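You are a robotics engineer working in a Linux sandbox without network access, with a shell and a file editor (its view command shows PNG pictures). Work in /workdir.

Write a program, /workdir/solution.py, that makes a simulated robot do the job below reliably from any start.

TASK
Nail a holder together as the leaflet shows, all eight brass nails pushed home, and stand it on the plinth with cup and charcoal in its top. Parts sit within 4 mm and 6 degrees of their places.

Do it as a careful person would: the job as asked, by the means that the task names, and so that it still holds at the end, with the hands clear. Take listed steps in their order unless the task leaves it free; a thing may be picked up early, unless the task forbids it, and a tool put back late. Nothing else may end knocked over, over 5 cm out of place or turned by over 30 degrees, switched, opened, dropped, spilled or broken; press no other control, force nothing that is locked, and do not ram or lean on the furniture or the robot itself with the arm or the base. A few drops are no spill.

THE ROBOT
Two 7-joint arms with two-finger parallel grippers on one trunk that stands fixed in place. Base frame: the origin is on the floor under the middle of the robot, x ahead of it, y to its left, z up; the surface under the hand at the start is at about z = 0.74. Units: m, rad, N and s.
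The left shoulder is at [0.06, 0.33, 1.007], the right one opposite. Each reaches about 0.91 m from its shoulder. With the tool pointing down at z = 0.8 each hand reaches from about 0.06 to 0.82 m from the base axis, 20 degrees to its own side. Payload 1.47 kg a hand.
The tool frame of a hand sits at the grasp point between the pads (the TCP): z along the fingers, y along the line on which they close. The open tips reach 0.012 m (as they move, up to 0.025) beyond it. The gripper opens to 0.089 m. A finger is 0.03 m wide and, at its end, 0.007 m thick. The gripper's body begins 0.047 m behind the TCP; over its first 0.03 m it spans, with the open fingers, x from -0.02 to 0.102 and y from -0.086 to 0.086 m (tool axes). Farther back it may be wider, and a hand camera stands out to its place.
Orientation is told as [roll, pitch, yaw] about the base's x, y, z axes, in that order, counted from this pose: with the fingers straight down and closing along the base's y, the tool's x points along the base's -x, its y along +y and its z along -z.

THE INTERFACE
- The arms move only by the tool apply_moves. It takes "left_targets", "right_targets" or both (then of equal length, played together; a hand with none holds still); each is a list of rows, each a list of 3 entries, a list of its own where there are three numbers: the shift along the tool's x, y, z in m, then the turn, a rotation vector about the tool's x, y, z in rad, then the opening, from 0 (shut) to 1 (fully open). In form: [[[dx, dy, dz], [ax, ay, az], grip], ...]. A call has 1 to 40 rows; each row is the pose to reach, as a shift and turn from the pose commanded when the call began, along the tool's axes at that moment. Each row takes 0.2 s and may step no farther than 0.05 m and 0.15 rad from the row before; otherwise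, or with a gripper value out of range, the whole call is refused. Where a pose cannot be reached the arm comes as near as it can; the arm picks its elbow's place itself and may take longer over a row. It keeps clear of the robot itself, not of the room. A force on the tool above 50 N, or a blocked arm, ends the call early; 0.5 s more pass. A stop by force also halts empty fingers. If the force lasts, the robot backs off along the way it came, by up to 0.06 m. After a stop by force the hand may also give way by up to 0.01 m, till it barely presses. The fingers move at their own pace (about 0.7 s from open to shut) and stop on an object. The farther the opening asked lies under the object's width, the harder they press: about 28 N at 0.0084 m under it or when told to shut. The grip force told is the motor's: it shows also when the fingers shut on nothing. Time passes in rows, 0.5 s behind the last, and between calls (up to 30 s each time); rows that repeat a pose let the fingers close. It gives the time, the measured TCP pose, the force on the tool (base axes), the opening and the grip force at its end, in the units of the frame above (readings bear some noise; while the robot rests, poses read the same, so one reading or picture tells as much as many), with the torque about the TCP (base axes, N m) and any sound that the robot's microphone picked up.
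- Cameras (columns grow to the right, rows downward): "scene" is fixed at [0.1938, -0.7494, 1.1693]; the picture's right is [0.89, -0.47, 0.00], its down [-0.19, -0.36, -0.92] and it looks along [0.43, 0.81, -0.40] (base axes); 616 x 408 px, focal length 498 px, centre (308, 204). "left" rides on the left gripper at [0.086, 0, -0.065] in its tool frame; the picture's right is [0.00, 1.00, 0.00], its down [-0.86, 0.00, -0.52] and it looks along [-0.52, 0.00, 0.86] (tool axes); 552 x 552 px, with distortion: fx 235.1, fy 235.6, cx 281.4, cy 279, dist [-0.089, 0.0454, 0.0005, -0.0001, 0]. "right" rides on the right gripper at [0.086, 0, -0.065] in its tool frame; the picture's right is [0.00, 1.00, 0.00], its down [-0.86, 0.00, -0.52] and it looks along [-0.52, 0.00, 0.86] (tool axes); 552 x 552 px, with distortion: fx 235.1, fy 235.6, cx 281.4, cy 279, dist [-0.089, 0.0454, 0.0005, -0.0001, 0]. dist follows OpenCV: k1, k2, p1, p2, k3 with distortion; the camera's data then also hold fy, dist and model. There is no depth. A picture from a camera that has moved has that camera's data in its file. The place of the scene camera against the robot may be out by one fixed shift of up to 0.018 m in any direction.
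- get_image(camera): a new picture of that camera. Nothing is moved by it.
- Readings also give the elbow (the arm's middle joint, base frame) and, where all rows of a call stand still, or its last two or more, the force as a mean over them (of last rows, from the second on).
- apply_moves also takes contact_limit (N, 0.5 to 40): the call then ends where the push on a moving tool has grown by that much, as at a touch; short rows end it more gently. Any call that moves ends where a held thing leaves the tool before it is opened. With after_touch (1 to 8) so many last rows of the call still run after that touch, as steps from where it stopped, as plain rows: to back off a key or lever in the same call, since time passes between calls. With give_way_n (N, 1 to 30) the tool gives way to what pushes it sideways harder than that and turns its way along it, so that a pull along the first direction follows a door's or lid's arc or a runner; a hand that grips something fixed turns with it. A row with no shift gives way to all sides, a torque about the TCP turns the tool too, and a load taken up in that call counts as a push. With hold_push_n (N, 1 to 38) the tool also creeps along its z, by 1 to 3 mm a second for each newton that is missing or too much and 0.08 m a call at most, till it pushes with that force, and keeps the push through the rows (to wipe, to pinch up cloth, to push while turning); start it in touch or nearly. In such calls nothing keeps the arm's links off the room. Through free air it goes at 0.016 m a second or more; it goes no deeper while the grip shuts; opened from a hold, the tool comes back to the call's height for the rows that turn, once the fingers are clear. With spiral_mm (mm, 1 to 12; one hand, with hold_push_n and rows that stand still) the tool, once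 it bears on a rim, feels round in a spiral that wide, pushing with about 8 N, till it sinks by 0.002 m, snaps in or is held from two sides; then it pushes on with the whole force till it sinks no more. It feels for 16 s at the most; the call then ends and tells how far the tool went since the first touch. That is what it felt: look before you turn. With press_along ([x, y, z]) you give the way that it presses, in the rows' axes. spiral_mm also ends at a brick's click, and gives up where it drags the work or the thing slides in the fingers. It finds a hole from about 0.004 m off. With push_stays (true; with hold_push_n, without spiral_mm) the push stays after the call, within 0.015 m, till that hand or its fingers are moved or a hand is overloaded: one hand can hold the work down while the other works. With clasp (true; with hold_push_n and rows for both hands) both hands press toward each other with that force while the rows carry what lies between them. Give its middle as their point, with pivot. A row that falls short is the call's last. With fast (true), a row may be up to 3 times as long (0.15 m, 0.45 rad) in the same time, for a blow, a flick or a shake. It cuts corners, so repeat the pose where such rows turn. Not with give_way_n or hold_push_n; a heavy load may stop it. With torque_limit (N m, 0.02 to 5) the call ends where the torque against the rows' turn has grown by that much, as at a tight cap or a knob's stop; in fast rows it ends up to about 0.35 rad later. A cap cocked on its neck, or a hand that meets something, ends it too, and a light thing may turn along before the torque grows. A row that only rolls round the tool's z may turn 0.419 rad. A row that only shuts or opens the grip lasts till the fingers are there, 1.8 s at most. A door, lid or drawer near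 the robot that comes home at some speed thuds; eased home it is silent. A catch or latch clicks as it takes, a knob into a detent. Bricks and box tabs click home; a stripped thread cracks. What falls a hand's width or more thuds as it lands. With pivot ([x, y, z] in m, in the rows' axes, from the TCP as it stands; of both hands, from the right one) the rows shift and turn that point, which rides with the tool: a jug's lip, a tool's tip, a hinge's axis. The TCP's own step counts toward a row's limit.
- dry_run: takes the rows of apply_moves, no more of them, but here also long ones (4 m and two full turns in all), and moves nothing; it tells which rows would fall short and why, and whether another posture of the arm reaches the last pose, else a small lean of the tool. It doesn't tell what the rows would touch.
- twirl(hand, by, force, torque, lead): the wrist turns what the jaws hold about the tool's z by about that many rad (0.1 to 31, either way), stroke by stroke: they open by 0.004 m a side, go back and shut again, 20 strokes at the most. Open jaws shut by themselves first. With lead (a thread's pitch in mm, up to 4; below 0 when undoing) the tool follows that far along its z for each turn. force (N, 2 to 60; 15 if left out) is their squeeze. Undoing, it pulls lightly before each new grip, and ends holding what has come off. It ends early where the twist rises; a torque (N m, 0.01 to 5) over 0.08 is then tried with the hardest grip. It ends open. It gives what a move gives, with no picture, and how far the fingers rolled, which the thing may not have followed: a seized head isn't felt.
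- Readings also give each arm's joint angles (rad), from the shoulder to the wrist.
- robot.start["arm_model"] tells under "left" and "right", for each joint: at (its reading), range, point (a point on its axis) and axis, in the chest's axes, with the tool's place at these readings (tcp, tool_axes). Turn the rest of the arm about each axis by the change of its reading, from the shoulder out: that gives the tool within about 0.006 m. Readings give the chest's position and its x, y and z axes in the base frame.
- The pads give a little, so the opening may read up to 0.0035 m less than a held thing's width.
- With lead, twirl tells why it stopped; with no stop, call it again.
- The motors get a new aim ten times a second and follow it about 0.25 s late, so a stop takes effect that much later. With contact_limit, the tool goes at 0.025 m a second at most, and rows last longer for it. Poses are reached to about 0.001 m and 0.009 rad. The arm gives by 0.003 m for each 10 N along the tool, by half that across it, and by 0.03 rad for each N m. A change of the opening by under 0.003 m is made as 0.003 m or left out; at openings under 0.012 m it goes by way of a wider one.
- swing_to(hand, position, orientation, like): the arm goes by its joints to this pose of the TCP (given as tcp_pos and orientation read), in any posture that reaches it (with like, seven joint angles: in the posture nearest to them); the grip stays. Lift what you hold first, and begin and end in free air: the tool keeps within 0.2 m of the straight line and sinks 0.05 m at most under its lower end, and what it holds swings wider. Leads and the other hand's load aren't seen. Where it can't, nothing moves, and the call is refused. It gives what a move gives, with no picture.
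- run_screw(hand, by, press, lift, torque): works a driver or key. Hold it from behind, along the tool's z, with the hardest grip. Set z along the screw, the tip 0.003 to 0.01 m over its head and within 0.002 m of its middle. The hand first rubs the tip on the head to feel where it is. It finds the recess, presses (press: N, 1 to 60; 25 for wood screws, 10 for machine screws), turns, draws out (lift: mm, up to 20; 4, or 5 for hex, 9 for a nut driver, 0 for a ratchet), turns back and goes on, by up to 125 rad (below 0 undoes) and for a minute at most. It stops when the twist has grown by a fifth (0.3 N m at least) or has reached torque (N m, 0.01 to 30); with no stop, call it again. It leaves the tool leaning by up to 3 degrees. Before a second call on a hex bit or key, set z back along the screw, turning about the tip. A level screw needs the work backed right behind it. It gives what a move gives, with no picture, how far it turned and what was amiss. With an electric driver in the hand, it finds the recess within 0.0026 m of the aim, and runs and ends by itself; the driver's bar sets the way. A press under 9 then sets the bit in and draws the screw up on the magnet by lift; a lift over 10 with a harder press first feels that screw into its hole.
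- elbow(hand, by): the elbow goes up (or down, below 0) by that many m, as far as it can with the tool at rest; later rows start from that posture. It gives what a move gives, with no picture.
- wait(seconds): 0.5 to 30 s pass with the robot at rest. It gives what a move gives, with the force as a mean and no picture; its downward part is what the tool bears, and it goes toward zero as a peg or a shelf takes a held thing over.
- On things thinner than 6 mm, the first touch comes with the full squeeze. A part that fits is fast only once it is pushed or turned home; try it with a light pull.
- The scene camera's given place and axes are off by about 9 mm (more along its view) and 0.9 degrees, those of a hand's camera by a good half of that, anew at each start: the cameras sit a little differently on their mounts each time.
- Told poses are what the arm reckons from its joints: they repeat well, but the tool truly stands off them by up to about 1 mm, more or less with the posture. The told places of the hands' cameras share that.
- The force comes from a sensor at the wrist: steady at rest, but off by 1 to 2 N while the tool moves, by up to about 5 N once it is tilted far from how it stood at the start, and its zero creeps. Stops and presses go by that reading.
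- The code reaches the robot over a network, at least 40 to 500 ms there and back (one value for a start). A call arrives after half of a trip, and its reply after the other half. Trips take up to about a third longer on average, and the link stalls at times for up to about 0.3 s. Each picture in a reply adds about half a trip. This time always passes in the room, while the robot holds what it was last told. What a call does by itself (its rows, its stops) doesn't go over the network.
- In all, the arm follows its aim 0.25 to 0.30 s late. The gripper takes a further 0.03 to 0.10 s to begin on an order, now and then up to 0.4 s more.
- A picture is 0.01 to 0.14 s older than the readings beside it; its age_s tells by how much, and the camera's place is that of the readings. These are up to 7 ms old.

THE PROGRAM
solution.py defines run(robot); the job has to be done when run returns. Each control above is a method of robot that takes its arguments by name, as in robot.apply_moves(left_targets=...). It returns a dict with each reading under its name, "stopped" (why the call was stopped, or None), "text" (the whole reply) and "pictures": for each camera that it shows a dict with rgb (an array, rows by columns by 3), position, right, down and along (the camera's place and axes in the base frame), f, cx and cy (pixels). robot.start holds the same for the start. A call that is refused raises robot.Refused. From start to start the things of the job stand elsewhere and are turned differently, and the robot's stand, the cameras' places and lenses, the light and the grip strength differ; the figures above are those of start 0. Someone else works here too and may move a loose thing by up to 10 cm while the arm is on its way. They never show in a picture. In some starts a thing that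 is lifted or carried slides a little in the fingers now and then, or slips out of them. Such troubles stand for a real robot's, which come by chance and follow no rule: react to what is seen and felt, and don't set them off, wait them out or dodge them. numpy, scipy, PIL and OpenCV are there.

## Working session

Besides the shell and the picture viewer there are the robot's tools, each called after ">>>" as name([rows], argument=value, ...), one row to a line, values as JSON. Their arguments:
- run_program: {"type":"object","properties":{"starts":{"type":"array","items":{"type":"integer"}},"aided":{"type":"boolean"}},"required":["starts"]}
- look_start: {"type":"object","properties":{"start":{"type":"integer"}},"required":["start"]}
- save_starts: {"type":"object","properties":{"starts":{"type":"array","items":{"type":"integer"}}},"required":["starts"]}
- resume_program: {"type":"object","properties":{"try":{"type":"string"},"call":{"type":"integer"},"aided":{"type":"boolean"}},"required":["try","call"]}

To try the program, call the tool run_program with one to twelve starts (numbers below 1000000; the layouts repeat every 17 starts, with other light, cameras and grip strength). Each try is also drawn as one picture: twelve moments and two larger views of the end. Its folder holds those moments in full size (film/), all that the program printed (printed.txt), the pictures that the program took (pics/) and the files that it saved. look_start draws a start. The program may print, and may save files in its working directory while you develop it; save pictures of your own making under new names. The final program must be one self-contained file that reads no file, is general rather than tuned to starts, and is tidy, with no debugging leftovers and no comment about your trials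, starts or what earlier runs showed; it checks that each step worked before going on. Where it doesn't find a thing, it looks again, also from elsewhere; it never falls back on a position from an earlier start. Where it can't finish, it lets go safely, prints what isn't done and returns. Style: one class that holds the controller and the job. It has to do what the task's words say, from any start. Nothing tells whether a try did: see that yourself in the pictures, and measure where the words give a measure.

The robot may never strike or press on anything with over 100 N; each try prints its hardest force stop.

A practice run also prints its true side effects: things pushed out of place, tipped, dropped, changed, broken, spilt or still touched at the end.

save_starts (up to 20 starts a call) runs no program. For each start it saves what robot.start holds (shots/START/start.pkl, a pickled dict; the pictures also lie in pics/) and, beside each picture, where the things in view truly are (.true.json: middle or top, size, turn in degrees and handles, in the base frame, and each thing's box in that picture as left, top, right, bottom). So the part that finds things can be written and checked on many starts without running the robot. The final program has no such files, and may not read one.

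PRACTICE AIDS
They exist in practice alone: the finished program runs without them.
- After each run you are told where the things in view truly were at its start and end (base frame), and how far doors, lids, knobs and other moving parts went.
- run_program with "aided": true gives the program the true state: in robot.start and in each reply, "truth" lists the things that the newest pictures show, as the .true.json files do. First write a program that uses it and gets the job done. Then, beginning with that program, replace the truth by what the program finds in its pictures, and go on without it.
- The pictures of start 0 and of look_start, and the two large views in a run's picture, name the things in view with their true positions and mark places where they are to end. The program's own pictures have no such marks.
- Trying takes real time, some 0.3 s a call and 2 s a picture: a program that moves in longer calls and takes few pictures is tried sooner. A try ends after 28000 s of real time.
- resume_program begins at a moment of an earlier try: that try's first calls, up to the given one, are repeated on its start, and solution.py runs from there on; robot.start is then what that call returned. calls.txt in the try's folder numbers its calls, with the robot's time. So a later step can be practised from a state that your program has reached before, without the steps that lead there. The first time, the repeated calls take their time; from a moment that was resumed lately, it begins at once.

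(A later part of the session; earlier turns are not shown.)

>>> run_program(starts=[31,32,33,34,35,36,37,38,39,40,41,42], aided=true)

```text
start 31: the program ran to its end; ended at 1649 s after 824 calls; force stops 0; side effects: none; picture: runs/028_start31/film.png
truly, at the start (base frame, m): small plinth middle [0.647, -0.223, 0.76], turned -89.0 degrees; drilled side panel middle [0.527, 0.351, 0.78], turned -91.0 degrees; drilled side panel middle [0.479, 0.351, 0.78], turned -91.0 degrees; drilled keyhole panel middle [0.681, 0.275, 0.764], turned 179.0 degrees; drilled keyhole panel middle [0.684, 0.4, 0.764], turned 179.0 degrees; tin cup middle [0.651, -0.368, 0.76], turned 107.0 degrees; charcoal tablet middle [0.807, -0.391, 0.748], turned 48.0 degrees; brass dome nail middle [0.456, -0.122, 0.744], turned -79.0 degrees; brass dome nail middle [0.74, -0.323, 0.744], turned -164.0 degrees; brass dome nail middle [0.429, -0.406, 0.744], turned -147.0 degrees; brass dome nail middle [0.514, -0.384, 0.744], turned 12.0 degrees; brass dome nail middle [0.485, -0.05, 0.744], turned 88.0 degrees; brass dome nail middle [0.431, -0.074, 0.744], turned 157.0 degrees; brass dome nail middle [0.481, -0.443, 0.744], turned -43.0 degrees; nail block middle [0.512, -0.27, 0.746], turned -90.0 degrees; slotted block middle [0.503, 0.351, 0.754], turned -91.0 degrees
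truly, at the end (base frame, m): small plinth middle [0.647, -0.223, 0.76], turned -89.0 degrees; drilled side panel middle [0.685, -0.223, 0.836], turned -179.0 degrees; drilled side panel middle [0.61, -0.225, 0.835], turned 3.0 degrees; drilled keyhole panel middle [0.649, -0.256, 0.836], turned 92.0 degrees; drilled keyhole panel middle [0.647, -0.192, 0.836], turned -88.0 degrees; tin cup middle [0.648, -0.224, 0.884], turned 91.0 degrees; charcoal tablet middle [0.647, -0.224, 0.876], turned 134.0 degrees; brass dome nail middle [0.688, -0.19, 0.886], turned -179.0 degrees; brass dome nail middle [0.615, -0.252, 0.785], turned -179.0 degrees; brass dome nail middle [0.607, -0.258, 0.885], turned -177.0 degrees; brass dome nail middle [0.681, -0.249, 0.786], turned -180.0 degrees; brass dome nail middle [0.614, -0.199, 0.785], turned 1.0 degrees; brass dome nail middle [0.605, -0.193, 0.885], turned -179.0 degrees; slotted block middle [0.503, 0.351, 0.754], turned -91.0 degrees; nail block middle [0.512, -0.27, 0.746], turned -90.0 degrees; leaflet middle [0.846, -0.01, 0.873], turned -90.0 degrees
T#35 the side panel 1 slipped out of the left hand
T#674 the fallen nail 9 slipped out of the left hand
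The holder is nailed together and stands on the plinth with cup and charcoal.
real 2814 cpu 339

start 32: the program ran to its end; ended at 1777 s after 897 calls; force stops 0; side effects: none; picture: runs/028_start32/film.png
truly, at the start (base frame, m): small plinth middle [0.648, -0.163, 0.76], turned 37.0 degrees; drilled side panel middle [0.503, 0.39, 0.78], turned -67.0 degrees; drilled side panel middle [0.459, 0.371, 0.78], turned -67.0 degrees; drilled keyhole panel middle [0.664, 0.318, 0.764], turned -172.0 degrees; drilled keyhole panel middle [0.647, 0.442, 0.764], turned -172.0 degrees; tin cup middle [0.752, -0.343, 0.76], turned 5.0 degrees; charcoal tablet middle [0.603, -0.37, 0.748], turned -173.0 degrees; brass dome nail middle [0.536, -0.424, 0.744], turned 54.0 degrees; brass dome nail middle [0.467, 0.132, 0.744], turned -37.0 degrees; brass dome nail middle [0.673, -0.247, 0.744], turned -1.0 degrees; brass dome nail middle [0.555, -0.113, 0.744], turned -53.0 degrees; brass dome nail middle [0.441, 0.059, 0.744], turned 58.0 degrees; brass dome nail middle [0.505, -0.126, 0.743], turned -172.0 degrees; brass dome nail middle [0.456, -0.345, 0.744], turned 38.0 degrees; brass dome nail middle [0.414, -0.114, 0.744], turned 107.0 degrees; nail block middle [0.506, -0.211, 0.746], turned -84.0 degrees
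truly, at the end (base frame, m): small plinth middle [0.634, -0.2, 0.76], turned 32.0 degrees; drilled side panel middle [0.655, -0.232, 0.835], turned 122.0 degrees; drilled side panel middle [0.615, -0.167, 0.835], turned -58.0 degrees; drilled keyhole panel middle [0.608, -0.216, 0.836], turned 32.0 degrees; drilled keyhole panel middle [0.662, -0.183, 0.836], turned -148.0 degrees; tin cup middle [0.635, -0.2, 0.884], turned 31.0 degrees; charcoal tablet middle [0.636, -0.198, 0.876], turned 131.0 degrees; brass dome nail middle [0.585, -0.18, 0.885], turned 123.0 degrees; brass dome nail middle [0.641, -0.146, 0.885], turned 120.0 degrees; brass dome nail middle [0.63, -0.242, 0.785], turned 118.0 degrees; brass dome nail middle [0.64, -0.157, 0.785], turned 122.0 degrees; brass dome nail middle [0.675, -0.215, 0.785], turned 122.0 degrees; brass dome nail middle [0.629, -0.253, 0.885], turned -69.0 degrees; brass dome nail middle [0.595, -0.185, 0.785], turned -58.0 degrees; brass dome nail middle [0.685, -0.218, 0.885], turned 123.0 degrees; slotted block middle [0.481, 0.381, 0.754], turned -67.0 degrees
T#262 the nail 7 slipped out of the right hand
T#671 the nail 8 slipped out of the left hand
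T#771 the holder doesn't come to rest where it should
T#785 the holder doesn't come to rest where it should
T#797 the plinth isn't where it was
The holder is nailed together and stands on the plinth with cup and charcoal.
real 3420 cpu 391

start 33: the program ran to its end; ended at 1476 s after 797 calls; force stops 0; side effects: none; picture: runs/028_start33/film.png
truly, at the start (base frame, m): small plinth middle [0.572, -0.371, 0.76], turned 79.0 degrees; drilled side panel middle [0.51, 0.314, 0.78], turned -79.0 degrees; drilled side panel middle [0.463, 0.305, 0.78], turned -79.0 degrees; drilled keyhole panel middle [0.709, 0.321, 0.764], turned -180.0 degrees; drilled keyhole panel middle [0.708, 0.446, 0.764], turned -180.0 degrees; tin cup middle [0.757, -0.342, 0.76], turned -25.0 degrees; charcoal tablet middle [0.465, -0.074, 0.748], turned -33.0 degrees; brass dome nail middle [0.48, 0.189, 0.744], turned -100.0 degrees; brass dome nail middle [0.6, -0.28, 0.744], turned 175.0 degrees; brass dome nail middle [0.433, -0.274, 0.744], turned -73.0 degrees; nail block middle [0.512, -0.22, 0.746], turned -90.0 degrees; slotted block middle [0.487, 0.31, 0.754], turned -79.0 degrees
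truly, at the end (base frame, m): small plinth middle [0.572, -0.371, 0.76], turned 79.0 degrees; drilled side panel middle [0.608, -0.379, 0.835], turned 169.0 degrees; drilled side panel middle [0.535, -0.366, 0.835], turned -10.0 degrees; drilled keyhole panel middle [0.566, -0.404, 0.836], turned 80.0 degrees; drilled keyhole panel middle [0.578, -0.341, 0.836], turned -100.0 degrees; tin cup middle [0.573, -0.373, 0.884], turned -100.0 degrees; charcoal tablet middle [0.573, -0.372, 0.876], turned -128.0 degrees; brass dome nail middle [0.525, -0.397, 0.885], turned -9.0 degrees; brass dome nail middle [0.544, -0.34, 0.785], turned 170.0 degrees; brass dome nail middle [0.534, -0.392, 0.785], turned -12.0 degrees; brass dome nail middle [0.609, -0.352, 0.785], turned 169.0 degrees; brass dome nail middle [0.537, -0.333, 0.885], turned -10.0 degrees; brass dome nail middle [0.618, -0.347, 0.885], turned 171.0 degrees; brass dome nail middle [0.607, -0.412, 0.885], turned 1.0 degrees; brass dome nail middle [0.6, -0.404, 0.785], turned -8.0 degrees; slotted block middle [0.486, 0.31, 0.754], turned -79.0 degrees
T#373 the nail 1 slipped out of the left hand
The holder is nailed together and stands on the plinth with cup and charcoal.
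real 2496 cpu 306

start 34: the program ran to its end; ended at 1335 s after 647 calls; force stops 0; side effects: none; picture: runs/028_start34/film.png
truly, at the start (base frame, m): small plinth middle [0.582, -0.112, 0.76], turned -143.0 degrees; drilled side panel middle [0.465, 0.355, 0.78], turned -90.0 degrees; drilled side panel middle [0.417, 0.355, 0.78], turned -90.0 degrees; drilled keyhole panel middle [0.603, 0.369, 0.764], turned 173.0 degrees; drilled keyhole panel middle [0.618, 0.493, 0.764], turned 173.0 degrees; tin cup middle [0.433, -0.009, 0.76], turned 56.0 degrees; charcoal tablet middle [0.487, -0.308, 0.748], turned 15.0 degrees; brass dome nail middle [0.419, -0.34, 0.744], turned 139.0 degrees; brass dome nail middle [0.396, 0.097, 0.744], turned -157.0 degrees; brass dome nail middle [0.427, 0.167, 0.744], turned 12.0 degrees; nail block middle [0.462, -0.17, 0.746], turned -90.0 degrees; slotted block middle [0.441, 0.355, 0.754], turned -90.0 degrees; leaflet middle [0.79, 0.081, 0.873], turned -90.0 degrees; panel rest middle [0.61, 0.429, 0.75], turned -97.0 degrees
truly, at the end (base frame, m): small plinth middle [0.582, -0.112, 0.76], turned -143.0 degrees; drilled side panel middle [0.603, -0.142, 0.835], turned 126.0 degrees; drilled side panel middle [0.559, -0.082, 0.835], turned -53.0 degrees; drilled keyhole panel middle [0.555, -0.132, 0.836], turned 36.0 degrees; drilled keyhole panel middle [0.607, -0.093, 0.836], turned -144.0 degrees; tin cup middle [0.581, -0.113, 0.884], turned 37.0 degrees; charcoal tablet middle [0.583, -0.111, 0.876], turned -77.0 degrees; brass dome nail middle [0.53, -0.099, 0.885], turned -54.0 degrees; brass dome nail middle [0.54, -0.101, 0.785], turned -53.0 degrees; brass dome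 nail middle [0.58, -0.155, 0.785], turned -53.0 degrees; brass dome nail middle [0.579, -0.165, 0.885], turned -55.0 degrees; slotted block middle [0.441, 0.355, 0.754], turned -91.0 degrees; nail block middle [0.462, -0.17, 0.746], turned -90.0 degrees; panel rest middle [0.61, 0.429, 0.75], turned -97.0 degrees; leaflet middle [0.79, 0.081, 0.873], turned -90.0 degrees
truly, parts that move: light switch turns from -8 (shut) to 8 (open) degrees: 8 at the start, 8 to 8 on the way, 8 at the end
T#646 the charcoal doesn't sit in its place
The holder is nailed together and stands on the plinth with cup and charcoal.
real 2393 cpu 210

start 35: the program ran to its end; ended at 1469 s after 766 calls; force stops 1, the hardest at 50 N; side effects: none; picture: runs/028_start35/film.png
truly, at the start (base frame, m): small plinth middle [0.607, -0.075, 0.76], turned -90.0 degrees; drilled side panel middle [0.441, 0.482, 0.78], turned -88.0 degrees; drilled side panel middle [0.393, 0.481, 0.78], turned -88.0 degrees; drilled keyhole panel middle [0.702, 0.436, 0.764], turned -152.0 degrees; drilled keyhole panel middle [0.642, 0.546, 0.764], turned -152.0 degrees; tin cup middle [0.574, -0.222, 0.76], turned 88.0 degrees; charcoal tablet middle [0.461, -0.274, 0.748], turned -50.0 degrees; brass dome nail middle [0.4, 0.079, 0.744], turned -108.0 degrees; brass dome nail middle [0.389, -0.226, 0.744], turned -62.0 degrees; brass dome nail middle [0.393, 0.031, 0.744], turned -4.0 degrees; nail block middle [0.462, -0.12, 0.746], turned -90.0 degrees
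truly, at the end (base frame, m): small plinth middle [0.607, -0.075, 0.76], turned -90.0 degrees; drilled side panel middle [0.569, -0.074, 0.835], turned 0.0 degrees; drilled side panel middle [0.645, -0.074, 0.835], turned -180.0 degrees; drilled keyhole panel middle [0.607, -0.042, 0.836], turned -90.0 degrees; drilled keyhole panel middle [0.607, -0.106, 0.836], turned 90.0 degrees; tin cup middle [0.609, -0.073, 0.884], turned 90.0 degrees; charcoal tablet middle [0.609, -0.075, 0.876], turned -26.0 degrees; brass dome nail middle [0.649, -0.106, 0.885], turned -2.0 degrees; brass dome nail middle [0.649, -0.041, 0.885], turned 180.0 degrees; brass dome nail middle [0.565, -0.041, 0.885], turned -64.0 degrees; brass dome nail middle [0.573, -0.048, 0.785], turned -179.0 degrees; brass dome nail middle [0.566, -0.107, 0.885], turned -168.0 degrees; brass dome nail middle [0.64, -0.047, 0.785], turned 32.0 degrees; slotted block middle [0.416, 0.481, 0.754], turned -88.0 degrees; nail block middle [0.462, -0.12, 0.746], turned -90.0 degrees; panel rest middle [0.673, 0.489, 0.75], turned -62.0 degrees
truly, parts that move: light switch turns from -8 (shut) to 8 (open) degrees: 8 at the start, 8 to 8 on the way, 8 at the end
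The holder is nailed together and stands on the plinth with cup and charcoal.
real 2612 cpu 294

start 36: the program ran to its end; ended at 1275 s after 560 calls; force stops 0; side effects: none; picture: runs/028_start36/film.png
truly, at the start (base frame, m): small plinth middle [0.564, -0.067, 0.76], turned -80.0 degrees; drilled side panel middle [0.412, 0.458, 0.78], turned -72.0 degrees; drilled side panel middle [0.366, 0.443, 0.78], turned -72.0 degrees; drilled keyhole panel middle [0.55, 0.413, 0.764], turned 180.0 degrees; drilled keyhole panel middle [0.55, 0.538, 0.764], turned 180.0 degrees; tin cup middle [0.633, -0.209, 0.76], turned 63.0 degrees; charcoal tablet middle [0.546, -0.2, 0.748], turned -102.0 degrees; brass dome nail middle [0.521, -0.263, 0.744], turned 100.0 degrees; brass dome nail middle [0.423, -0.254, 0.744], turned 9.0 degrees; brass dome nail middle [0.384, 0.086, 0.744], turned 111.0 degrees; brass dome nail middle [0.476, -0.147, 0.744], turned -92.0 degrees; brass dome nail middle [0.345, 0.03, 0.744], turned 135.0 degrees; nail block middle [0.412, -0.12, 0.746], turned -90.0 degrees; leaflet middle [0.753, 0.157, 0.873], turned -90.0 degrees; slotted block middle [0.389, 0.451, 0.754], turned -72.0 degrees
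truly, at the end (base frame, m): small plinth middle [0.564, -0.067, 0.76], turned -80.0 degrees; drilled side panel middle [0.534, 0.058, 0.803], turned 175.0 degrees; drilled side panel middle [0.534, 0.133, 0.801], turned -175.0 degrees; drilled keyhole panel middle [0.534, 0.096, 0.834], turned -180.0 degrees; drilled keyhole panel middle [0.534, 0.095, 0.77], turned 180.0 degrees; tin cup middle [0.633, -0.209, 0.76], turned 63.0 degrees; charcoal tablet middle [0.546, -0.2, 0.748], turned -102.0 degrees; brass dome nail middle [0.484, 0.129, 0.828], turned 96.0 degrees; brass dome nail middle [0.484, 0.062, 0.828], turned -100.0 degrees; brass dome nail middle [0.432, -0.245, 0.744], turned 174.0 degrees; brass dome nail middle [0.584, 0.053, 0.769], turned 90.0 degrees; brass dome nail middle [0.629, 0.096, 0.744], turned -116.0 degrees; brass dome nail middle [0.484, 0.061, 0.776], turned -94.0 degrees; slotted block middle [0.389, 0.45, 0.754], turned -72.0 degrees; nail block middle [0.412, -0.12, 0.746], turned -90.0 degrees; panel rest middle [0.55, 0.473, 0.75], turned -90.0 degrees
T#358 there is no way to shift the nail 7
T#412 there is no way to shift the nail 7
T#413 there is no way to shift the nail 7
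T#476 the left hand missed the fallen nail 9
T#482 the fallen nail 9 slipped out of the right hand
T#557 there is no way to shift the nail 7
T#558 there is no way to shift the nail 7
T#558 there is no way to shift the nail 7
T#558 there is no way to shift the nail 7
T#558 there is no way to shift the nail 7
T#558 there is no way to shift the nail 7
Stopped because there is no way to shift the nail 7. Not done: push nail 3 home in keyhole panel 2; push nail 4 home in keyhole panel 2; stand the holder on the plinth; hang the cup in the holder; lay the charcoal in the cup
real 2815 cpu 918

start 37: the program ran to its end; ended at 1284 s after 681 calls; force stops 0; side effects: none; picture: runs/028_start37/film.png
truly, at the start (base frame, m): small plinth middle [0.663, -0.139, 0.76], turned 70.0 degrees; drilled side panel middle [0.515, 0.335, 0.78], turned -74.0 degrees; drilled side panel middle [0.469, 0.322, 0.78], turned -74.0 degrees; drilled keyhole panel middle [0.642, 0.291, 0.764], turned 179.0 degrees; drilled keyhole panel middle [0.644, 0.416, 0.764], turned 179.0 degrees; tin cup middle [0.669, -0.343, 0.76], turned 102.0 degrees; charcoal tablet middle [0.576, -0.337, 0.748], turned 176.0 degrees; brass dome nail middle [0.436, -0.114, 0.744], turned -171.0 degrees; brass dome nail middle [0.433, -0.318, 0.744], turned -173.0 degrees; brass dome nail middle [0.457, -0.171, 0.744], turned 82.0 degrees; brass dome nail middle [0.458, -0.213, 0.744], turned -114.0 degrees; slotted block middle [0.492, 0.329, 0.754], turned -74.0 degrees; nail block middle [0.512, -0.22, 0.746], turned -90.0 degrees; panel rest middle [0.643, 0.351, 0.75], turned -91.0 degrees
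truly, at the end (base frame, m): small plinth middle [0.663, -0.139, 0.76], turned 70.0 degrees; drilled side panel middle [0.628, -0.127, 0.835], turned -20.0 degrees; drilled side panel middle [0.698, -0.152, 0.836], turned 160.0 degrees; drilled keyhole panel middle [0.652, -0.17, 0.836], turned 70.0 degrees; drilled keyhole panel middle [0.674, -0.109, 0.836], turned -110.0 degrees; tin cup middle [0.666, -0.141, 0.884], turned 70.0 degrees; charcoal tablet middle [0.664, -0.144, 0.876], turned -175.0 degrees; brass dome nail middle [0.623, -0.153, 0.785], turned -20.0 degrees; brass dome nail middle [0.613, -0.156, 0.885], turned -35.0 degrees; brass dome nail middle [0.685, -0.176, 0.786], turned -19.0 degrees; brass dome nail middle [0.691, -0.184, 0.886], turned -19.0 degrees; slotted block middle [0.491, 0.329, 0.754], turned -74.0 degrees; nail block middle [0.513, -0.22, 0.746], turned -90.0 degrees; panel rest middle [0.643, 0.351, 0.75], turned -91.0 degrees
T#679 the charcoal doesn't sit in its place
The holder is nailed together and stands on the plinth with cup and charcoal.
real 2274 cpu 231

start 38: the program ran to its end; ended at 1549 s after 714 calls; force stops 1, the hardest at 57 N; side effects: none; picture: runs/028_start38/film.png
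truly, at the start (base frame, m): small plinth middle [0.305, 0.037, 0.76], turned -8.0 degrees; drilled side panel middle [0.359, 0.286, 0.78], turned -99.0 degrees; drilled side panel middle [0.312, 0.294, 0.78], turned -99.0 degrees; drilled keyhole panel middle [0.498, 0.288, 0.764], turned 179.0 degrees; drilled keyhole panel middle [0.5, 0.413, 0.764], turned 179.0 degrees; tin cup middle [0.602, -0.26, 0.76], turned -100.0 degrees; charcoal tablet middle [0.302, -0.4, 0.748], turned -149.0 degrees; brass dome nail middle [0.527, -0.173, 0.744], turned -132.0 degrees; brass dome nail middle [0.29, -0.294, 0.744], turned -16.0 degrees; brass dome nail middle [0.439, -0.459, 0.744], turned 161.0 degrees; brass dome nail middle [0.533, -0.225, 0.744], turned 132.0 degrees; brass dome nail middle [0.469, -0.223, 0.744], turned 168.0 degrees; brass dome nail middle [0.441, -0.168, 0.744], turned -63.0 degrees; brass dome nail middle [0.441, -0.268, 0.744], turned 112.0 degrees; brass dome nail middle [0.668, -0.354, 0.744], turned 66.0 degrees; leaflet middle [0.7, 0.044, 0.873], turned -89.0 degrees
truly, at the end (base frame, m): drilled side panel middle [0.484, -0.093, 0.801], turned 175.0 degrees; drilled keyhole panel middle [0.484, -0.055, 0.769], turned -180.0 degrees; tin cup middle [0.602, -0.26, 0.76], turned -100.0 degrees; charcoal tablet middle [0.302, -0.4, 0.748], turned -149.0 degrees; brass dome nail middle [0.317, -0.307, 0.751], turned 90.0 degrees; brass dome nail middle [0.434, -0.089, 0.775], turned 111.0 degrees; brass dome nail middle [0.534, -0.097, 0.769], turned 70.0 degrees; nail block middle [0.362, -0.27, 0.746], turned -90.0 degrees; slotted block middle [0.335, 0.29, 0.754], turned -99.0 degrees; panel rest middle [0.499, 0.348, 0.75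], turned -91.0 degrees; leaflet middle [0.7, 0.044, 0.873], turned -89.0 degrees; brass thumb nut middle [0.48, 0.65, 0.747], turned -90.0 degrees; short slat middle [0.352, 0.66, 0.753], turned 0.0 degrees; brass thumb nut middle [0.545, 0.65, 0.747], turned -90.0 degrees
truly, parts that move: light switch turns from -8 (shut) to 8 (open) degrees: 8 at the start, 8 to 8 on the way, 8 at the end
T#55 the side panel 2 slipped out of the left hand
T#166 the nail 6 slipped out of the right hand
T#608 the nail 1 slipped out of the right hand
T#635 the fallen nail 10 isn't where it was
T#659 the fallen nail 11 isn't where it was
T#709 the left arm finds no free way
T#709 the left arm finds no free way
T#709 the left arm finds no free way
Stopped because the left arm finds no free way. Not done: push nail 4 home in keyhole panel 2; stand the holder on the plinth; hang the cup in the holder; lay the charcoal in the cup
real 2691 cpu 397

start 39: the program ran to its end; ended at 2165 s after 867 calls; force stops 0; side effects: none; picture: runs/028_start39/film.png
truly, at the start (base frame, m): small plinth middle [0.504, -0.115, 0.76], turned 163.0 degrees; drilled side panel middle [0.352, 0.428, 0.78], turned -81.0 degrees; drilled side panel middle [0.304, 0.421, 0.78], turned -81.0 degrees; drilled keyhole panel middle [0.474, 0.342, 0.764], turned 180.0 degrees; drilled keyhole panel middle [0.475, 0.467, 0.764], turned 180.0 degrees; tin cup middle [0.49, -0.268, 0.76], turned -102.0 degrees; charcoal tablet middle [0.566, -0.285, 0.748], turned 1.0 degrees; brass dome nail middle [0.336, -0.018, 0.744], turned 91.0 degrees; brass dome nail middle [0.281, 0.126, 0.744], turned -56.0 degrees; brass dome nail middle [0.29, -0.113, 0.744], turned 168.0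 degrees; brass dome nail middle [0.288, 0.015, 0.744], turned -150.0 degrees; brass dome nail middle [0.337, -0.072, 0.744], turned 64.0 degrees; brass dome nail middle [0.355, -0.322, 0.744], turned 171.0 degrees; brass dome nail middle [0.381, -0.107, 0.744], turned 59.0 degrees; nail block middle [0.361, -0.243, 0.746], turned -90.0 degrees; leaflet middle [0.694, 0.096, 0.873], turned -92.0 degrees
truly, at the end (base frame, m): small plinth middle [0.504, -0.115, 0.76], turned 163.0 degrees; tin cup middle [0.49, -0.268, 0.76], turned -102.0 degrees; charcoal tablet middle [0.566, -0.285, 0.748], turned 1.0 degrees; brass dome nail middle [0.319, -0.306, 0.743], turned 31.0 degrees; nail block middle [0.363, -0.236, 0.746], turned -91.0 degrees
T#85 the right hand missed the nail 3
T#583 the right hand met something
T#750 the right hand missed the fallen nail 15
T#781 the right hand missed the fallen nail 16
T#816 no hand can look there
T#837 no hand can look there
T#857 no hand can look there
Stopped because no hand can look there. Not done: push nail 4 home in keyhole panel 2; stand the holder on the plinth; hang the cup in the holder; lay the charcoal in the cup
real 3511 cpu 1026

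start 40: the program ran to its end; ended at 1623 s after 862 calls; force stops 1, the hardest at 50 N; side effects: none; picture: runs/028_start40/film.png
truly, at the start (base frame, m): small plinth middle [0.435, -0.163, 0.76], turned -102.0 degrees; drilled side panel middle [0.301, 0.376, 0.78], turned -105.0 degrees; drilled side panel middle [0.255, 0.388, 0.78], turned -105.0 degrees; drilled keyhole panel middle [0.44, 0.306, 0.764], turned -180.0 degrees; drilled keyhole panel middle [0.439, 0.431, 0.764], turned -180.0 degrees; tin cup middle [0.443, -0.294, 0.76], turned -149.0 degrees; charcoal tablet middle [0.274, -0.036, 0.748], turned -171.0 degrees; brass dome nail middle [0.229, -0.036, 0.744], turned 139.0 degrees; brass dome nail middle [0.28, -0.381, 0.744], turned 114.0 degrees; brass dome nail middle [0.619, -0.269, 0.744], turned 135.0 degrees; brass dome nail middle [0.315, -0.332, 0.744], turned 86.0 degrees; brass dome nail middle [0.247, 0.079, 0.744], turned -152.0 degrees; brass dome nail middle [0.264, 0.039, 0.744], turned 52.0 degrees; brass dome nail middle [0.299, -0.119, 0.744], turned 6.0 degrees; brass dome nail middle [0.365, -0.433, 0.744], turned -115.0 degrees; leaflet middle [0.648, 0.046, 0.873], turned -91.0 degrees
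truly, at the end (base frame, m): small plinth middle [0.435, -0.163, 0.76], turned -102.0 degrees; drilled side panel middle [0.472, -0.172, 0.836], turned 168.0 degrees; drilled side panel middle [0.399, -0.156, 0.835], turned -12.0 degrees; drilled keyhole panel middle [0.429, -0.195, 0.836], turned 78.0 degrees; drilled keyhole panel middle [0.443, -0.132, 0.836], turned -102.0 degrees; tin cup middle [0.438, -0.164, 0.884], turned -102.0 degrees; charcoal tablet middle [0.438, -0.163, 0.876], turned 80.0 degrees; brass dome nail middle [0.389, -0.187, 0.885], turned -13.0 degrees; brass dome nail middle [0.463, -0.197, 0.786], turned -19.0 degrees; brass dome nail middle [0.398, -0.183, 0.785], turned -12.0 degrees; brass dome nail middle [0.47, -0.204, 0.886], turned -12.0 degrees; panel rest middle [0.439, 0.365, 0.75], turned -90.0 degrees; nail block middle [0.312, -0.22, 0.746], turned -90.0 degrees; slotted block middle [0.278, 0.382, 0.754], turned -105.0 degrees; leaflet middle [0.648, 0.046, 0.873], turned -91.0 degrees; light switch middle [0.733, -0.5, 1.15], turned to 8.0 degrees (shut -8.0, open 8.0)
truly, parts that move: light switch turns from -8 (shut) to 8 (open) degrees: 8 at the start, 8 to 8 on the way, 8 at the end
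T#439 a nail is loose
T#484 a nail doesn't go home
T#496 a nail is loose
T#499 the fallen nail 10 isn't where it was
T#856 the charcoal doesn't sit in its place
T#857 there is no way to shift the charcoal
T#857 there is no way to shift the charcoal
T#857 there is no way to shift the charcoal
T#857 there is no way to shift the charcoal
T#857 there is no way to shift the charcoal
Stopped because there is no way to shift the charcoal. Not done: lay the charcoal in the cup
real 3541 cpu 624

start 41: the program ran to its end; ended at 1500 s after 732 calls; force stops 0; side effects: none; picture: runs/028_start41/film.png
truly, at the start (base frame, m): small plinth middle [0.554, -0.366, 0.76], turned 125.0 degrees; drilled side panel middle [0.335, 0.212, 0.78], turned -90.0 degrees; drilled side panel middle [0.287, 0.211, 0.78], turned -90.0 degrees; drilled keyhole panel middle [0.531, 0.297, 0.764], turned -179.0 degrees; drilled keyhole panel middle [0.529, 0.422, 0.764], turned -179.0 degrees; tin cup middle [0.31, -0.447, 0.76], turned -51.0 degrees; charcoal tablet middle [0.305, -0.149, 0.748], turned -34.0 degrees; brass dome nail middle [0.333, -0.028, 0.744], turned 120.0 degrees; brass dome nail middle [0.444, -0.348, 0.744], turned -159.0 degrees; brass dome nail middle [0.434, -0.407, 0.744], turned 148.0 degrees; brass dome nail middle [0.282, -0.205, 0.744], turned 149.0 degrees; brass dome nail middle [0.459, -0.247, 0.744], turned 76.0 degrees; brass dome nail middle [0.346, 0.036, 0.744], turned -70.0 degrees; brass dome nail middle [0.557, -0.265, 0.744], turned -73.0 degrees; brass dome nail middle [0.504, -0.27, 0.744], turned 52.0 degrees; nail block middle [0.362, -0.27, 0.746], turned -90.0 degrees
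truly, at the end (base frame, m): small plinth middle [0.553, -0.366, 0.76], turned 124.0 degrees; drilled side panel middle [0.521, -0.386, 0.835], turned 33.0 degrees; drilled side panel middle [0.583, -0.344, 0.835], turned -145.0 degrees; drilled keyhole panel middle [0.534, -0.338, 0.836], turned -56.0 degrees; drilled keyhole panel middle [0.57, -0.392, 0.836], turned 124.0 degrees; tin cup middle [0.554, -0.365, 0.884], turned -56.0 degrees; charcoal tablet middle [0.552, -0.363, 0.876], turned 9.0 degrees; brass dome nail middle [0.51, -0.361, 0.785], turned -148.0 degrees; brass dome nail middle [0.5, -0.361, 0.885], turned -145.0 degrees; brass dome nail middle [0.565, -0.325, 0.785], turned -146.0 degrees; brass dome nail middle [0.569, -0.315, 0.885], turned 161.0 degrees; panel rest middle [0.53, 0.357, 0.75], turned -89.0 degrees; slotted block middle [0.31, 0.212, 0.754], turned -90.0 degrees; nail block middle [0.362, -0.27, 0.746], turned -90.0 degrees; light switch middle [0.783, -0.55, 1.15], turned to 8.0 degrees (shut -8.0, open 8.0); brass thumb nut middle [0.48, 0.65, 0.747], turned -90.0 degrees
truly, parts that move: light switch turns from -8 (shut) to 8 (open) degrees: 8 at the start, 8 to 8 on the way, 8 at the end
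T#537 the nail 7 slipped out of the right hand
The holder is nailed together and stands on the plinth with cup and charcoal.
real 2624 cpu 302

start 42: the program ran to its end; ended at 1063 s after 485 calls; force stops 0; side effects: none; picture: runs/028_start42/film.png
truly, at the start (base frame, m): small plinth middle [0.579, -0.049, 0.76], turned 25.0 degrees; drilled side panel middle [0.454, 0.499, 0.78], turned -98.0 degrees; drilled side panel middle [0.406, 0.506, 0.78], turned -98.0 degrees; drilled keyhole panel middle [0.622, 0.491, 0.764], turned -167.0 degrees; drilled keyhole panel middle [0.595, 0.613, 0.764], turned -167.0 degrees; tin cup middle [0.48, -0.244, 0.76], turned 152.0 degrees; charcoal tablet middle [0.663, -0.2, 0.748], turned 134.0 degrees; brass dome nail middle [0.384, -0.089, 0.744], turned 168.0 degrees; brass dome nail middle [0.408, 0.142, 0.744], turned 91.0 degrees; brass dome nail middle [0.579, -0.165, 0.744], turned -121.0 degrees; brass dome nail middle [0.395, 0.179, 0.744], turned -130.0 degrees; brass dome nail middle [0.396, -0.149, 0.744], turned -124.0 degrees; brass dome nail middle [0.468, 0.156, 0.744], turned 64.0 degrees; nail block middle [0.462, -0.07, 0.746], turned -90.0 degrees; leaflet middle [0.786, 0.197, 0.873], turned -90.0 degrees; slotted block middle [0.43, 0.503, 0.754], turned -98.0 degrees
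truly, at the end (base frame, m): small plinth middle [0.579, -0.049, 0.76], turned 25.0 degrees; drilled side panel middle [0.582, 0.333, 0.802], turned -175.0 degrees; drilled side panel middle [0.582, 0.258, 0.802], turned 176.0 degrees; drilled keyhole panel middle [0.622, 0.491, 0.764], turned -167.0 degrees; drilled keyhole panel middle [0.583, 0.296, 0.834], turned 180.0 degrees; tin cup middle [0.48, -0.244, 0.76], turned 152.0 degrees; charcoal tablet middle [0.663, -0.2, 0.748], turned 134.0 degrees; brass dome nail middle [0.384, -0.089, 0.744], turned 168.0 degrees; brass dome nail middle [0.396, -0.149, 0.744], turned -124.0 degrees; panel rest middle [0.609, 0.55, 0.75], turned -77.0 degrees; slotted block middle [0.429, 0.503, 0.754], turned -99.0 degrees; nail block middle [0.462, -0.07, 0.746], turned -90.0 degrees; brass thumb nut middle [0.645, 0.85, 0.747], turned -90.0 degrees; brass thumb nut middle [0.58, 0.85, 0.747], turned -90.0 degrees; waxed holder middle [0.62, 0.94, 0.819], turned -90.0 degrees; leaflet middle [0.786, 0.197, 0.873], turned -90.0 degrees
T#308 the trough slipped out of the left hand
T#324 the trough isn't where it was
T#376 the trough isn't to be seen
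T#424 the trough isn't to be seen
T#440 the trough isn't where it was
T#485 the trough isn't to be seen
Stopped because the trough isn't to be seen. Not done: turn it over into bay B; lay keyhole panel 2 on; push nail 1 home in keyhole panel 2; push nail 2 home in keyhole panel 2; push nail 3 home in keyhole panel 2; push nail 4 home in keyhole panel 2; stand the holder on the plinth; hang the cup in the holder; lay the charcoal in the cup
real 2005 cpu 620
```

```bash
cd /workdir; dev/L 028_start42 296 330 210; dev/G 028_start42 330 490 220 | grep -v "  press\|push?"
```

```text
#296 577s move l <[630.6 337.4 868.5] [0.3 4.4 180]> e [3.9 0.7 13.8] F [-2.1 -0.6 18.8] w 0 22
#296 577s    press 3.7111 [-0.9318 -0.0362 -0.056] 18.5912 [0.9813 0.4703]
#297 579s move l <[630.6 337.4 868.4] [0.3 4.6 180]> e [4.6 0.7 16.8] F [-3.3 0.2 23] w 0 22.1
#297 579s    press 3.6113 [-0.9258 -0.0366 -0.0557] 22.8588 [1.9246 -0.3136]
#298 580s move l <[630.5 337.4 868.4] [0.3 4.8 180]> e [5.3 0.7 19.8] F [-4.8 -0.5 27.1] w 0 21.5
#298 580s    press 3.6173 [-0.8262 -0.0365 -0.0497] 27.0389 [3.173 0.4022]
#299 582s move l <[629.6 337.9 868.9] [0.3 3.5 180]> e [-0.1 0.5 0.5] F [0.1 -0.3 2.4] w 0 21.6
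#299 582s pressed to 4.1725 [0.1 -0.3 2.4] True
#300 583s move l <[627.9 338.3 894.3] [0.3 3.4 180]> e [-0.2 0.8 -0.4] F [-0.1 -0.2 0.1] w 0 22.9
#300 583s === STATE 300 after push nail 4 home in keyhole panel 1
#300 583s === STEP 
#300 583s === STATE 300 after 
#300 583s === STEP turn it over into bay B
#300 583s fetch trough left 0.0 g1 right 0.5 g56
#301 587s move l <[628 337.9 894.7] [0.3 3.4 -180]> e [-0.1 0.4 0] F [-0.2 -0.5 0.3] w 88.8 0
#302 589s swing l <[556.3 295.4 879.9] [0 -0.2 179.7]> e [-0.3 -0.1 0.2] F [0.1 -0.4 0.2] w 88.8 0.1 q [0.1 0.2 0 2.1 -0 0.9 0.1]
#303 590s move l <[557 295 864.9] [0 -0.2 179.7]> e [0.4 -0.5 0.2] F [-0.2 -0.4 0.2] w 88.8 0
#304 590s pic 42 l take<fetch
#304 590s refit trough 0.7561 <[582.7 295.2 801.6] [-0.2 0.1 -0.2]> by [0.1539 -0.0786 -0.1659] [-0.0512 -0.0427 0.0395] 8
#305 591s move l <[556.7 295 864.8] [0 -0.2 179.7]> e [-0 -0.4 0.3] F [0.1 -0.3 0.1] w 88.8 0
#306 594s move l <[556.4 295.4 824.4] [0 -0.3 179.7]> e [-0.3 -0 -0.1] F [0 -0.4 0.2] w 88.8 0
#307 596s move l <[556.2 295.3 824.4] [0.3 0.1 179.8]> e [-0.5 -0.1 -0.1] F [-0.6 -0.9 0.8] w 80.4 28.1
#308 598s move l <[556.7 294.9 870.3] [0.3 0.1 179.9]> e [-0 -0.5 -44.2] F [-0.3 -0.2 0.2] w 68 0.1 stopped in row 3 (left hand): the held thing left the tool
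#308 598s TROUBLE the trough slipped out of the left hand 
#308 598s === STATE 308 trouble
#309 599s move l <[556.7 294.7 885] [0.3 -0.1 179.8]> e [-0 -0.7 -0.3] F [-0.2 -0.5 0.1] w 68 0
#310 601s move l <[557.2 295.2 885.4] [0.3 -0 179.9]> e [0.5 -0.2 0.1] F [-0.2 -0.4 0.3] w 88.8 0.1
#311 603s swing l <[584.2 281.7 913.7] [-2.6 23.7 168.5]> e [0.2 -0.2 0.1] F [-0.5 -0.4 0.6] w 88.8 0.1 q [0.1 0 0 2.3 -0 0.4 -0.1]
#312 603s pic 43 l look<looks_at
#313 605s swing l <[590.9 369.9 934.7] [-0.1 -0.2 -145.7]> e [0.5 0.7 0.2] F [0.1 -0.6 0.3] w 88.8 0 q [0 0.2 -0.1 1.8 0 1.1 0.5]
#314 605s pic 44 l look<looks_at
#315 607s swing l <[451.8 342.1 928.1] [5.2 11.2 -152.5]> e [-0.8 0.1 0.1] F [-0.5 -0.4 0.3] w 88.8 0 q [-0 -0.4 -0 2.6 -0 0.7 0.4]
#316 607s pic 45 l look<looks_at
#317 611s swing l <[464.4 273.6 929.9] [-11.5 3.4 98]> e [0 0.1 0.2] F [-0.2 -0.3 0.5] w 88.8 0.1 q [0.2 -0.3 -0.1 2.5 -0 0.7 -1.3]
#318 611s pic 46 l look<looks_at
#319 615s swing l <[560 200.1 929.8] [11.7 2.8 -115.7]> e [0.2 -1 -0.2] F [-0.3 -0.4 0.6] w 88.8 0.1 q [0.3 0.1 -0 2.1 -0 0.7 1.4]
#320 615s pic 47 l look<looks_at
#320 615s found trough 0.6107 <[712.6 193.7 952.5] [71.2 -34.7 133.7]> [0.18 0 0 0 0 0 0 0.18 0.42 0.11 0.04 0.05 0 0.01 0.04 0.03 0.41 0 0.04 0.22 0.01 0 0.31 0.61 0.17 0.3 0.41 0.22 0.1 0.22 0.21]
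#320 615s fetch trough left 0.9 g56 left 0.2 g56
#321 647s swing l <[572.2 178.9 1069.1] [-42 16.7 173.1]> e [-0.2 -0.8 -0.4] F [-0.8 0 1.5] w 88.8 0 q [0.9 0.2 -0.3 1.6 -0.7 1.5 0.7]
#322 649s swing l <[662.6 134.6 978.8] [-110.3 -39.3 135.8]> e [-0 -0.3 -0.1] F [-1.9 -0.7 2.4] w 88.8 0 q [1.3 0.8 -0.7 1.9 -1.7 1.3 0.4]
#323 650s move l <[662.7 135 963.6] [-110.2 -39.2 135.8]> e [0.1 0.1 -0.3] F [-1.5 -0.6 2.4] w 88.8 0
#324 650s pic 48 l take<fetch
#324 650s refit trough 0.1654 <[698.3 198.8 953.1] [71.2 -34.6 131.1]> by [-14.2368 5.1252 0.6051] [-0.0811 -0.1277 -2.6997] 25
#324 650s TROUBLE the trough isn't where it was 
#324 650s === STATE 324 trouble
#325 654s move l <[662.5 134.4 973.5] [-110.1 -39.3 135.7]> e [-0.1 -0.5 -0.4] F [-1.5 -0.7 2.2] w 88.8 0.2
#326 656s swing l <[561.3 198.6 971.2] [-63.1 -7.1 153.7]> e [-0.2 -0.1 0.9] F [-1.2 -0.5 1.6] w 88.8 0.1 q [1 0.4 -0.4 1.9 -0.9 1.4 0.5]
#327 658s swing l <[419.5 299.8 959.6] [0.2 0.2 -135]> e [-0.5 -0.2 -0.4] F [-0.1 -0.9 -0.1] w 88.8 0.1 q [0.2 -0.4 -0.2 2.4 -0.1 1.1 0.9]
#328 662s swing l <[714.4 226 929.9] [-19 14.9 116.8]> e [-0.3 0.1 -0.8] F [-0.5 -0.5 0.8] w 88.8 0 q [0.1 0.4 0 1.8 -0 0.6 -0.9]
#329 663s move l <[715.1 226.5 915.7] [-19 14.9 116.5]> e [0.4 0.6 -0] F [-0.1 0.1 1.1] w 88.8 0
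#330 663s pic 49 l look<looks_at
#339 679s found trough 0.35 <[546.7 388.2 839.3] [142.4 2.3 16.7]> [0.2 0 0 0 0 0 0 0.18 0.12 0.24 0.21 0.15 0.36 0.23 0.2 0.1 0.36 0.22 0.26 0.13 0.21 0.15 0.15 0.15 0.28 0.25 0.31 0.16 0.24 0.17 0.22]
#376 758s found trough 0.27 <[713 194.8 952.5] [71.2 -34.7 133.6]> [0.28 0 0 0 0 0 0 0.26 0.25 0.18 0.23 0.15 0.15 0.12 0.21 0.27 0.07 0.23 0.23 0.25 0.16 0.21 0.06 0.16 0.19 0.16 0.14 0.06 0.05 0.24 0.1]
#376 758s TROUBLE the trough isn't to be seen 
#388 811s found trough 0.48 <[743 77.1 969.4] [-30.1 34.1 -92.5]> [0.27 0 0 0 0 0 0 0.26 0.13 0.19 0.28 0.49 0.22 0.18 0.21 0.24 0.27 0.33 0.26 0.26 0.31 0.18 0.24 0.11 0.17 0.22 0.27 0.21 0.15 0.34 0.23]
#424 888s found trough 0.26 <[347.3 192.3 787.3] [61.1 -5.6 -91.1]> [0.24 0 0 0 0 0 0 0.23 0.21 0.18 0.25 0.15 0.16 0.04 0.24 0.07 0.05 0.13 0.07 0.08 0.15 0.14 0.13 0.21 0.27 0.14 0.07 0.21 0.16 0.16 0.21]
#424 888s TROUBLE the trough isn't to be seen 
#436 936s found trough 0.57 <[748.9 318.1 964.5] [-79 23.3 88.5]> [0.26 0 0 0 0 0 0 0.24 0 0 0 0.27 0 0.37 0.57 0.34 0.24 0.21 0.19 0.27 0.18 0.24 0.01 0.17 0.26 0.23 0.17 0.37 0.23 0.28 0.24]
#436 936s fetch trough left 1.6 g1 right 0.9 g58
#440 972s refit trough 0.18 <[742.8 312.7 964.7] [-78.9 23.3 90]> by[-6.10 -5.46 0.25] [-0.04 0.10 1.50] 25
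#440 972s TROUBLE the trough isn't where it was 
#450 991s found trough 0.33 <[579.3 292.2 867.2] [-172.4 -5.9 -1.3]> [0.26 0 0 0 0 0 0 0.26 0.26 0.14 0.14 0.27 0.23 0.21 0.19 0.21 0.2 0.27 0.26 0.33 0.18 0.19 0.22 0.19 0.21 0.19 0.3 0.24 0.24 0.13 0.17]
#485 1062s found trough 0.28 <[521.3 697.8 788.3] [-71.4 -6.1 1.2]> [0 0 0 0 0 0 0 0 0.19 0.25 0.11 0.28 0.12 0.19 0.12 0.2 0.21 0.15 0.14 0.25 0.18 0.1 0.17 0.04 0.07 0.16 0.2 0.17 0.24 0.19 0.07]
#485 1062s TROUBLE the trough isn't to be seen 
```

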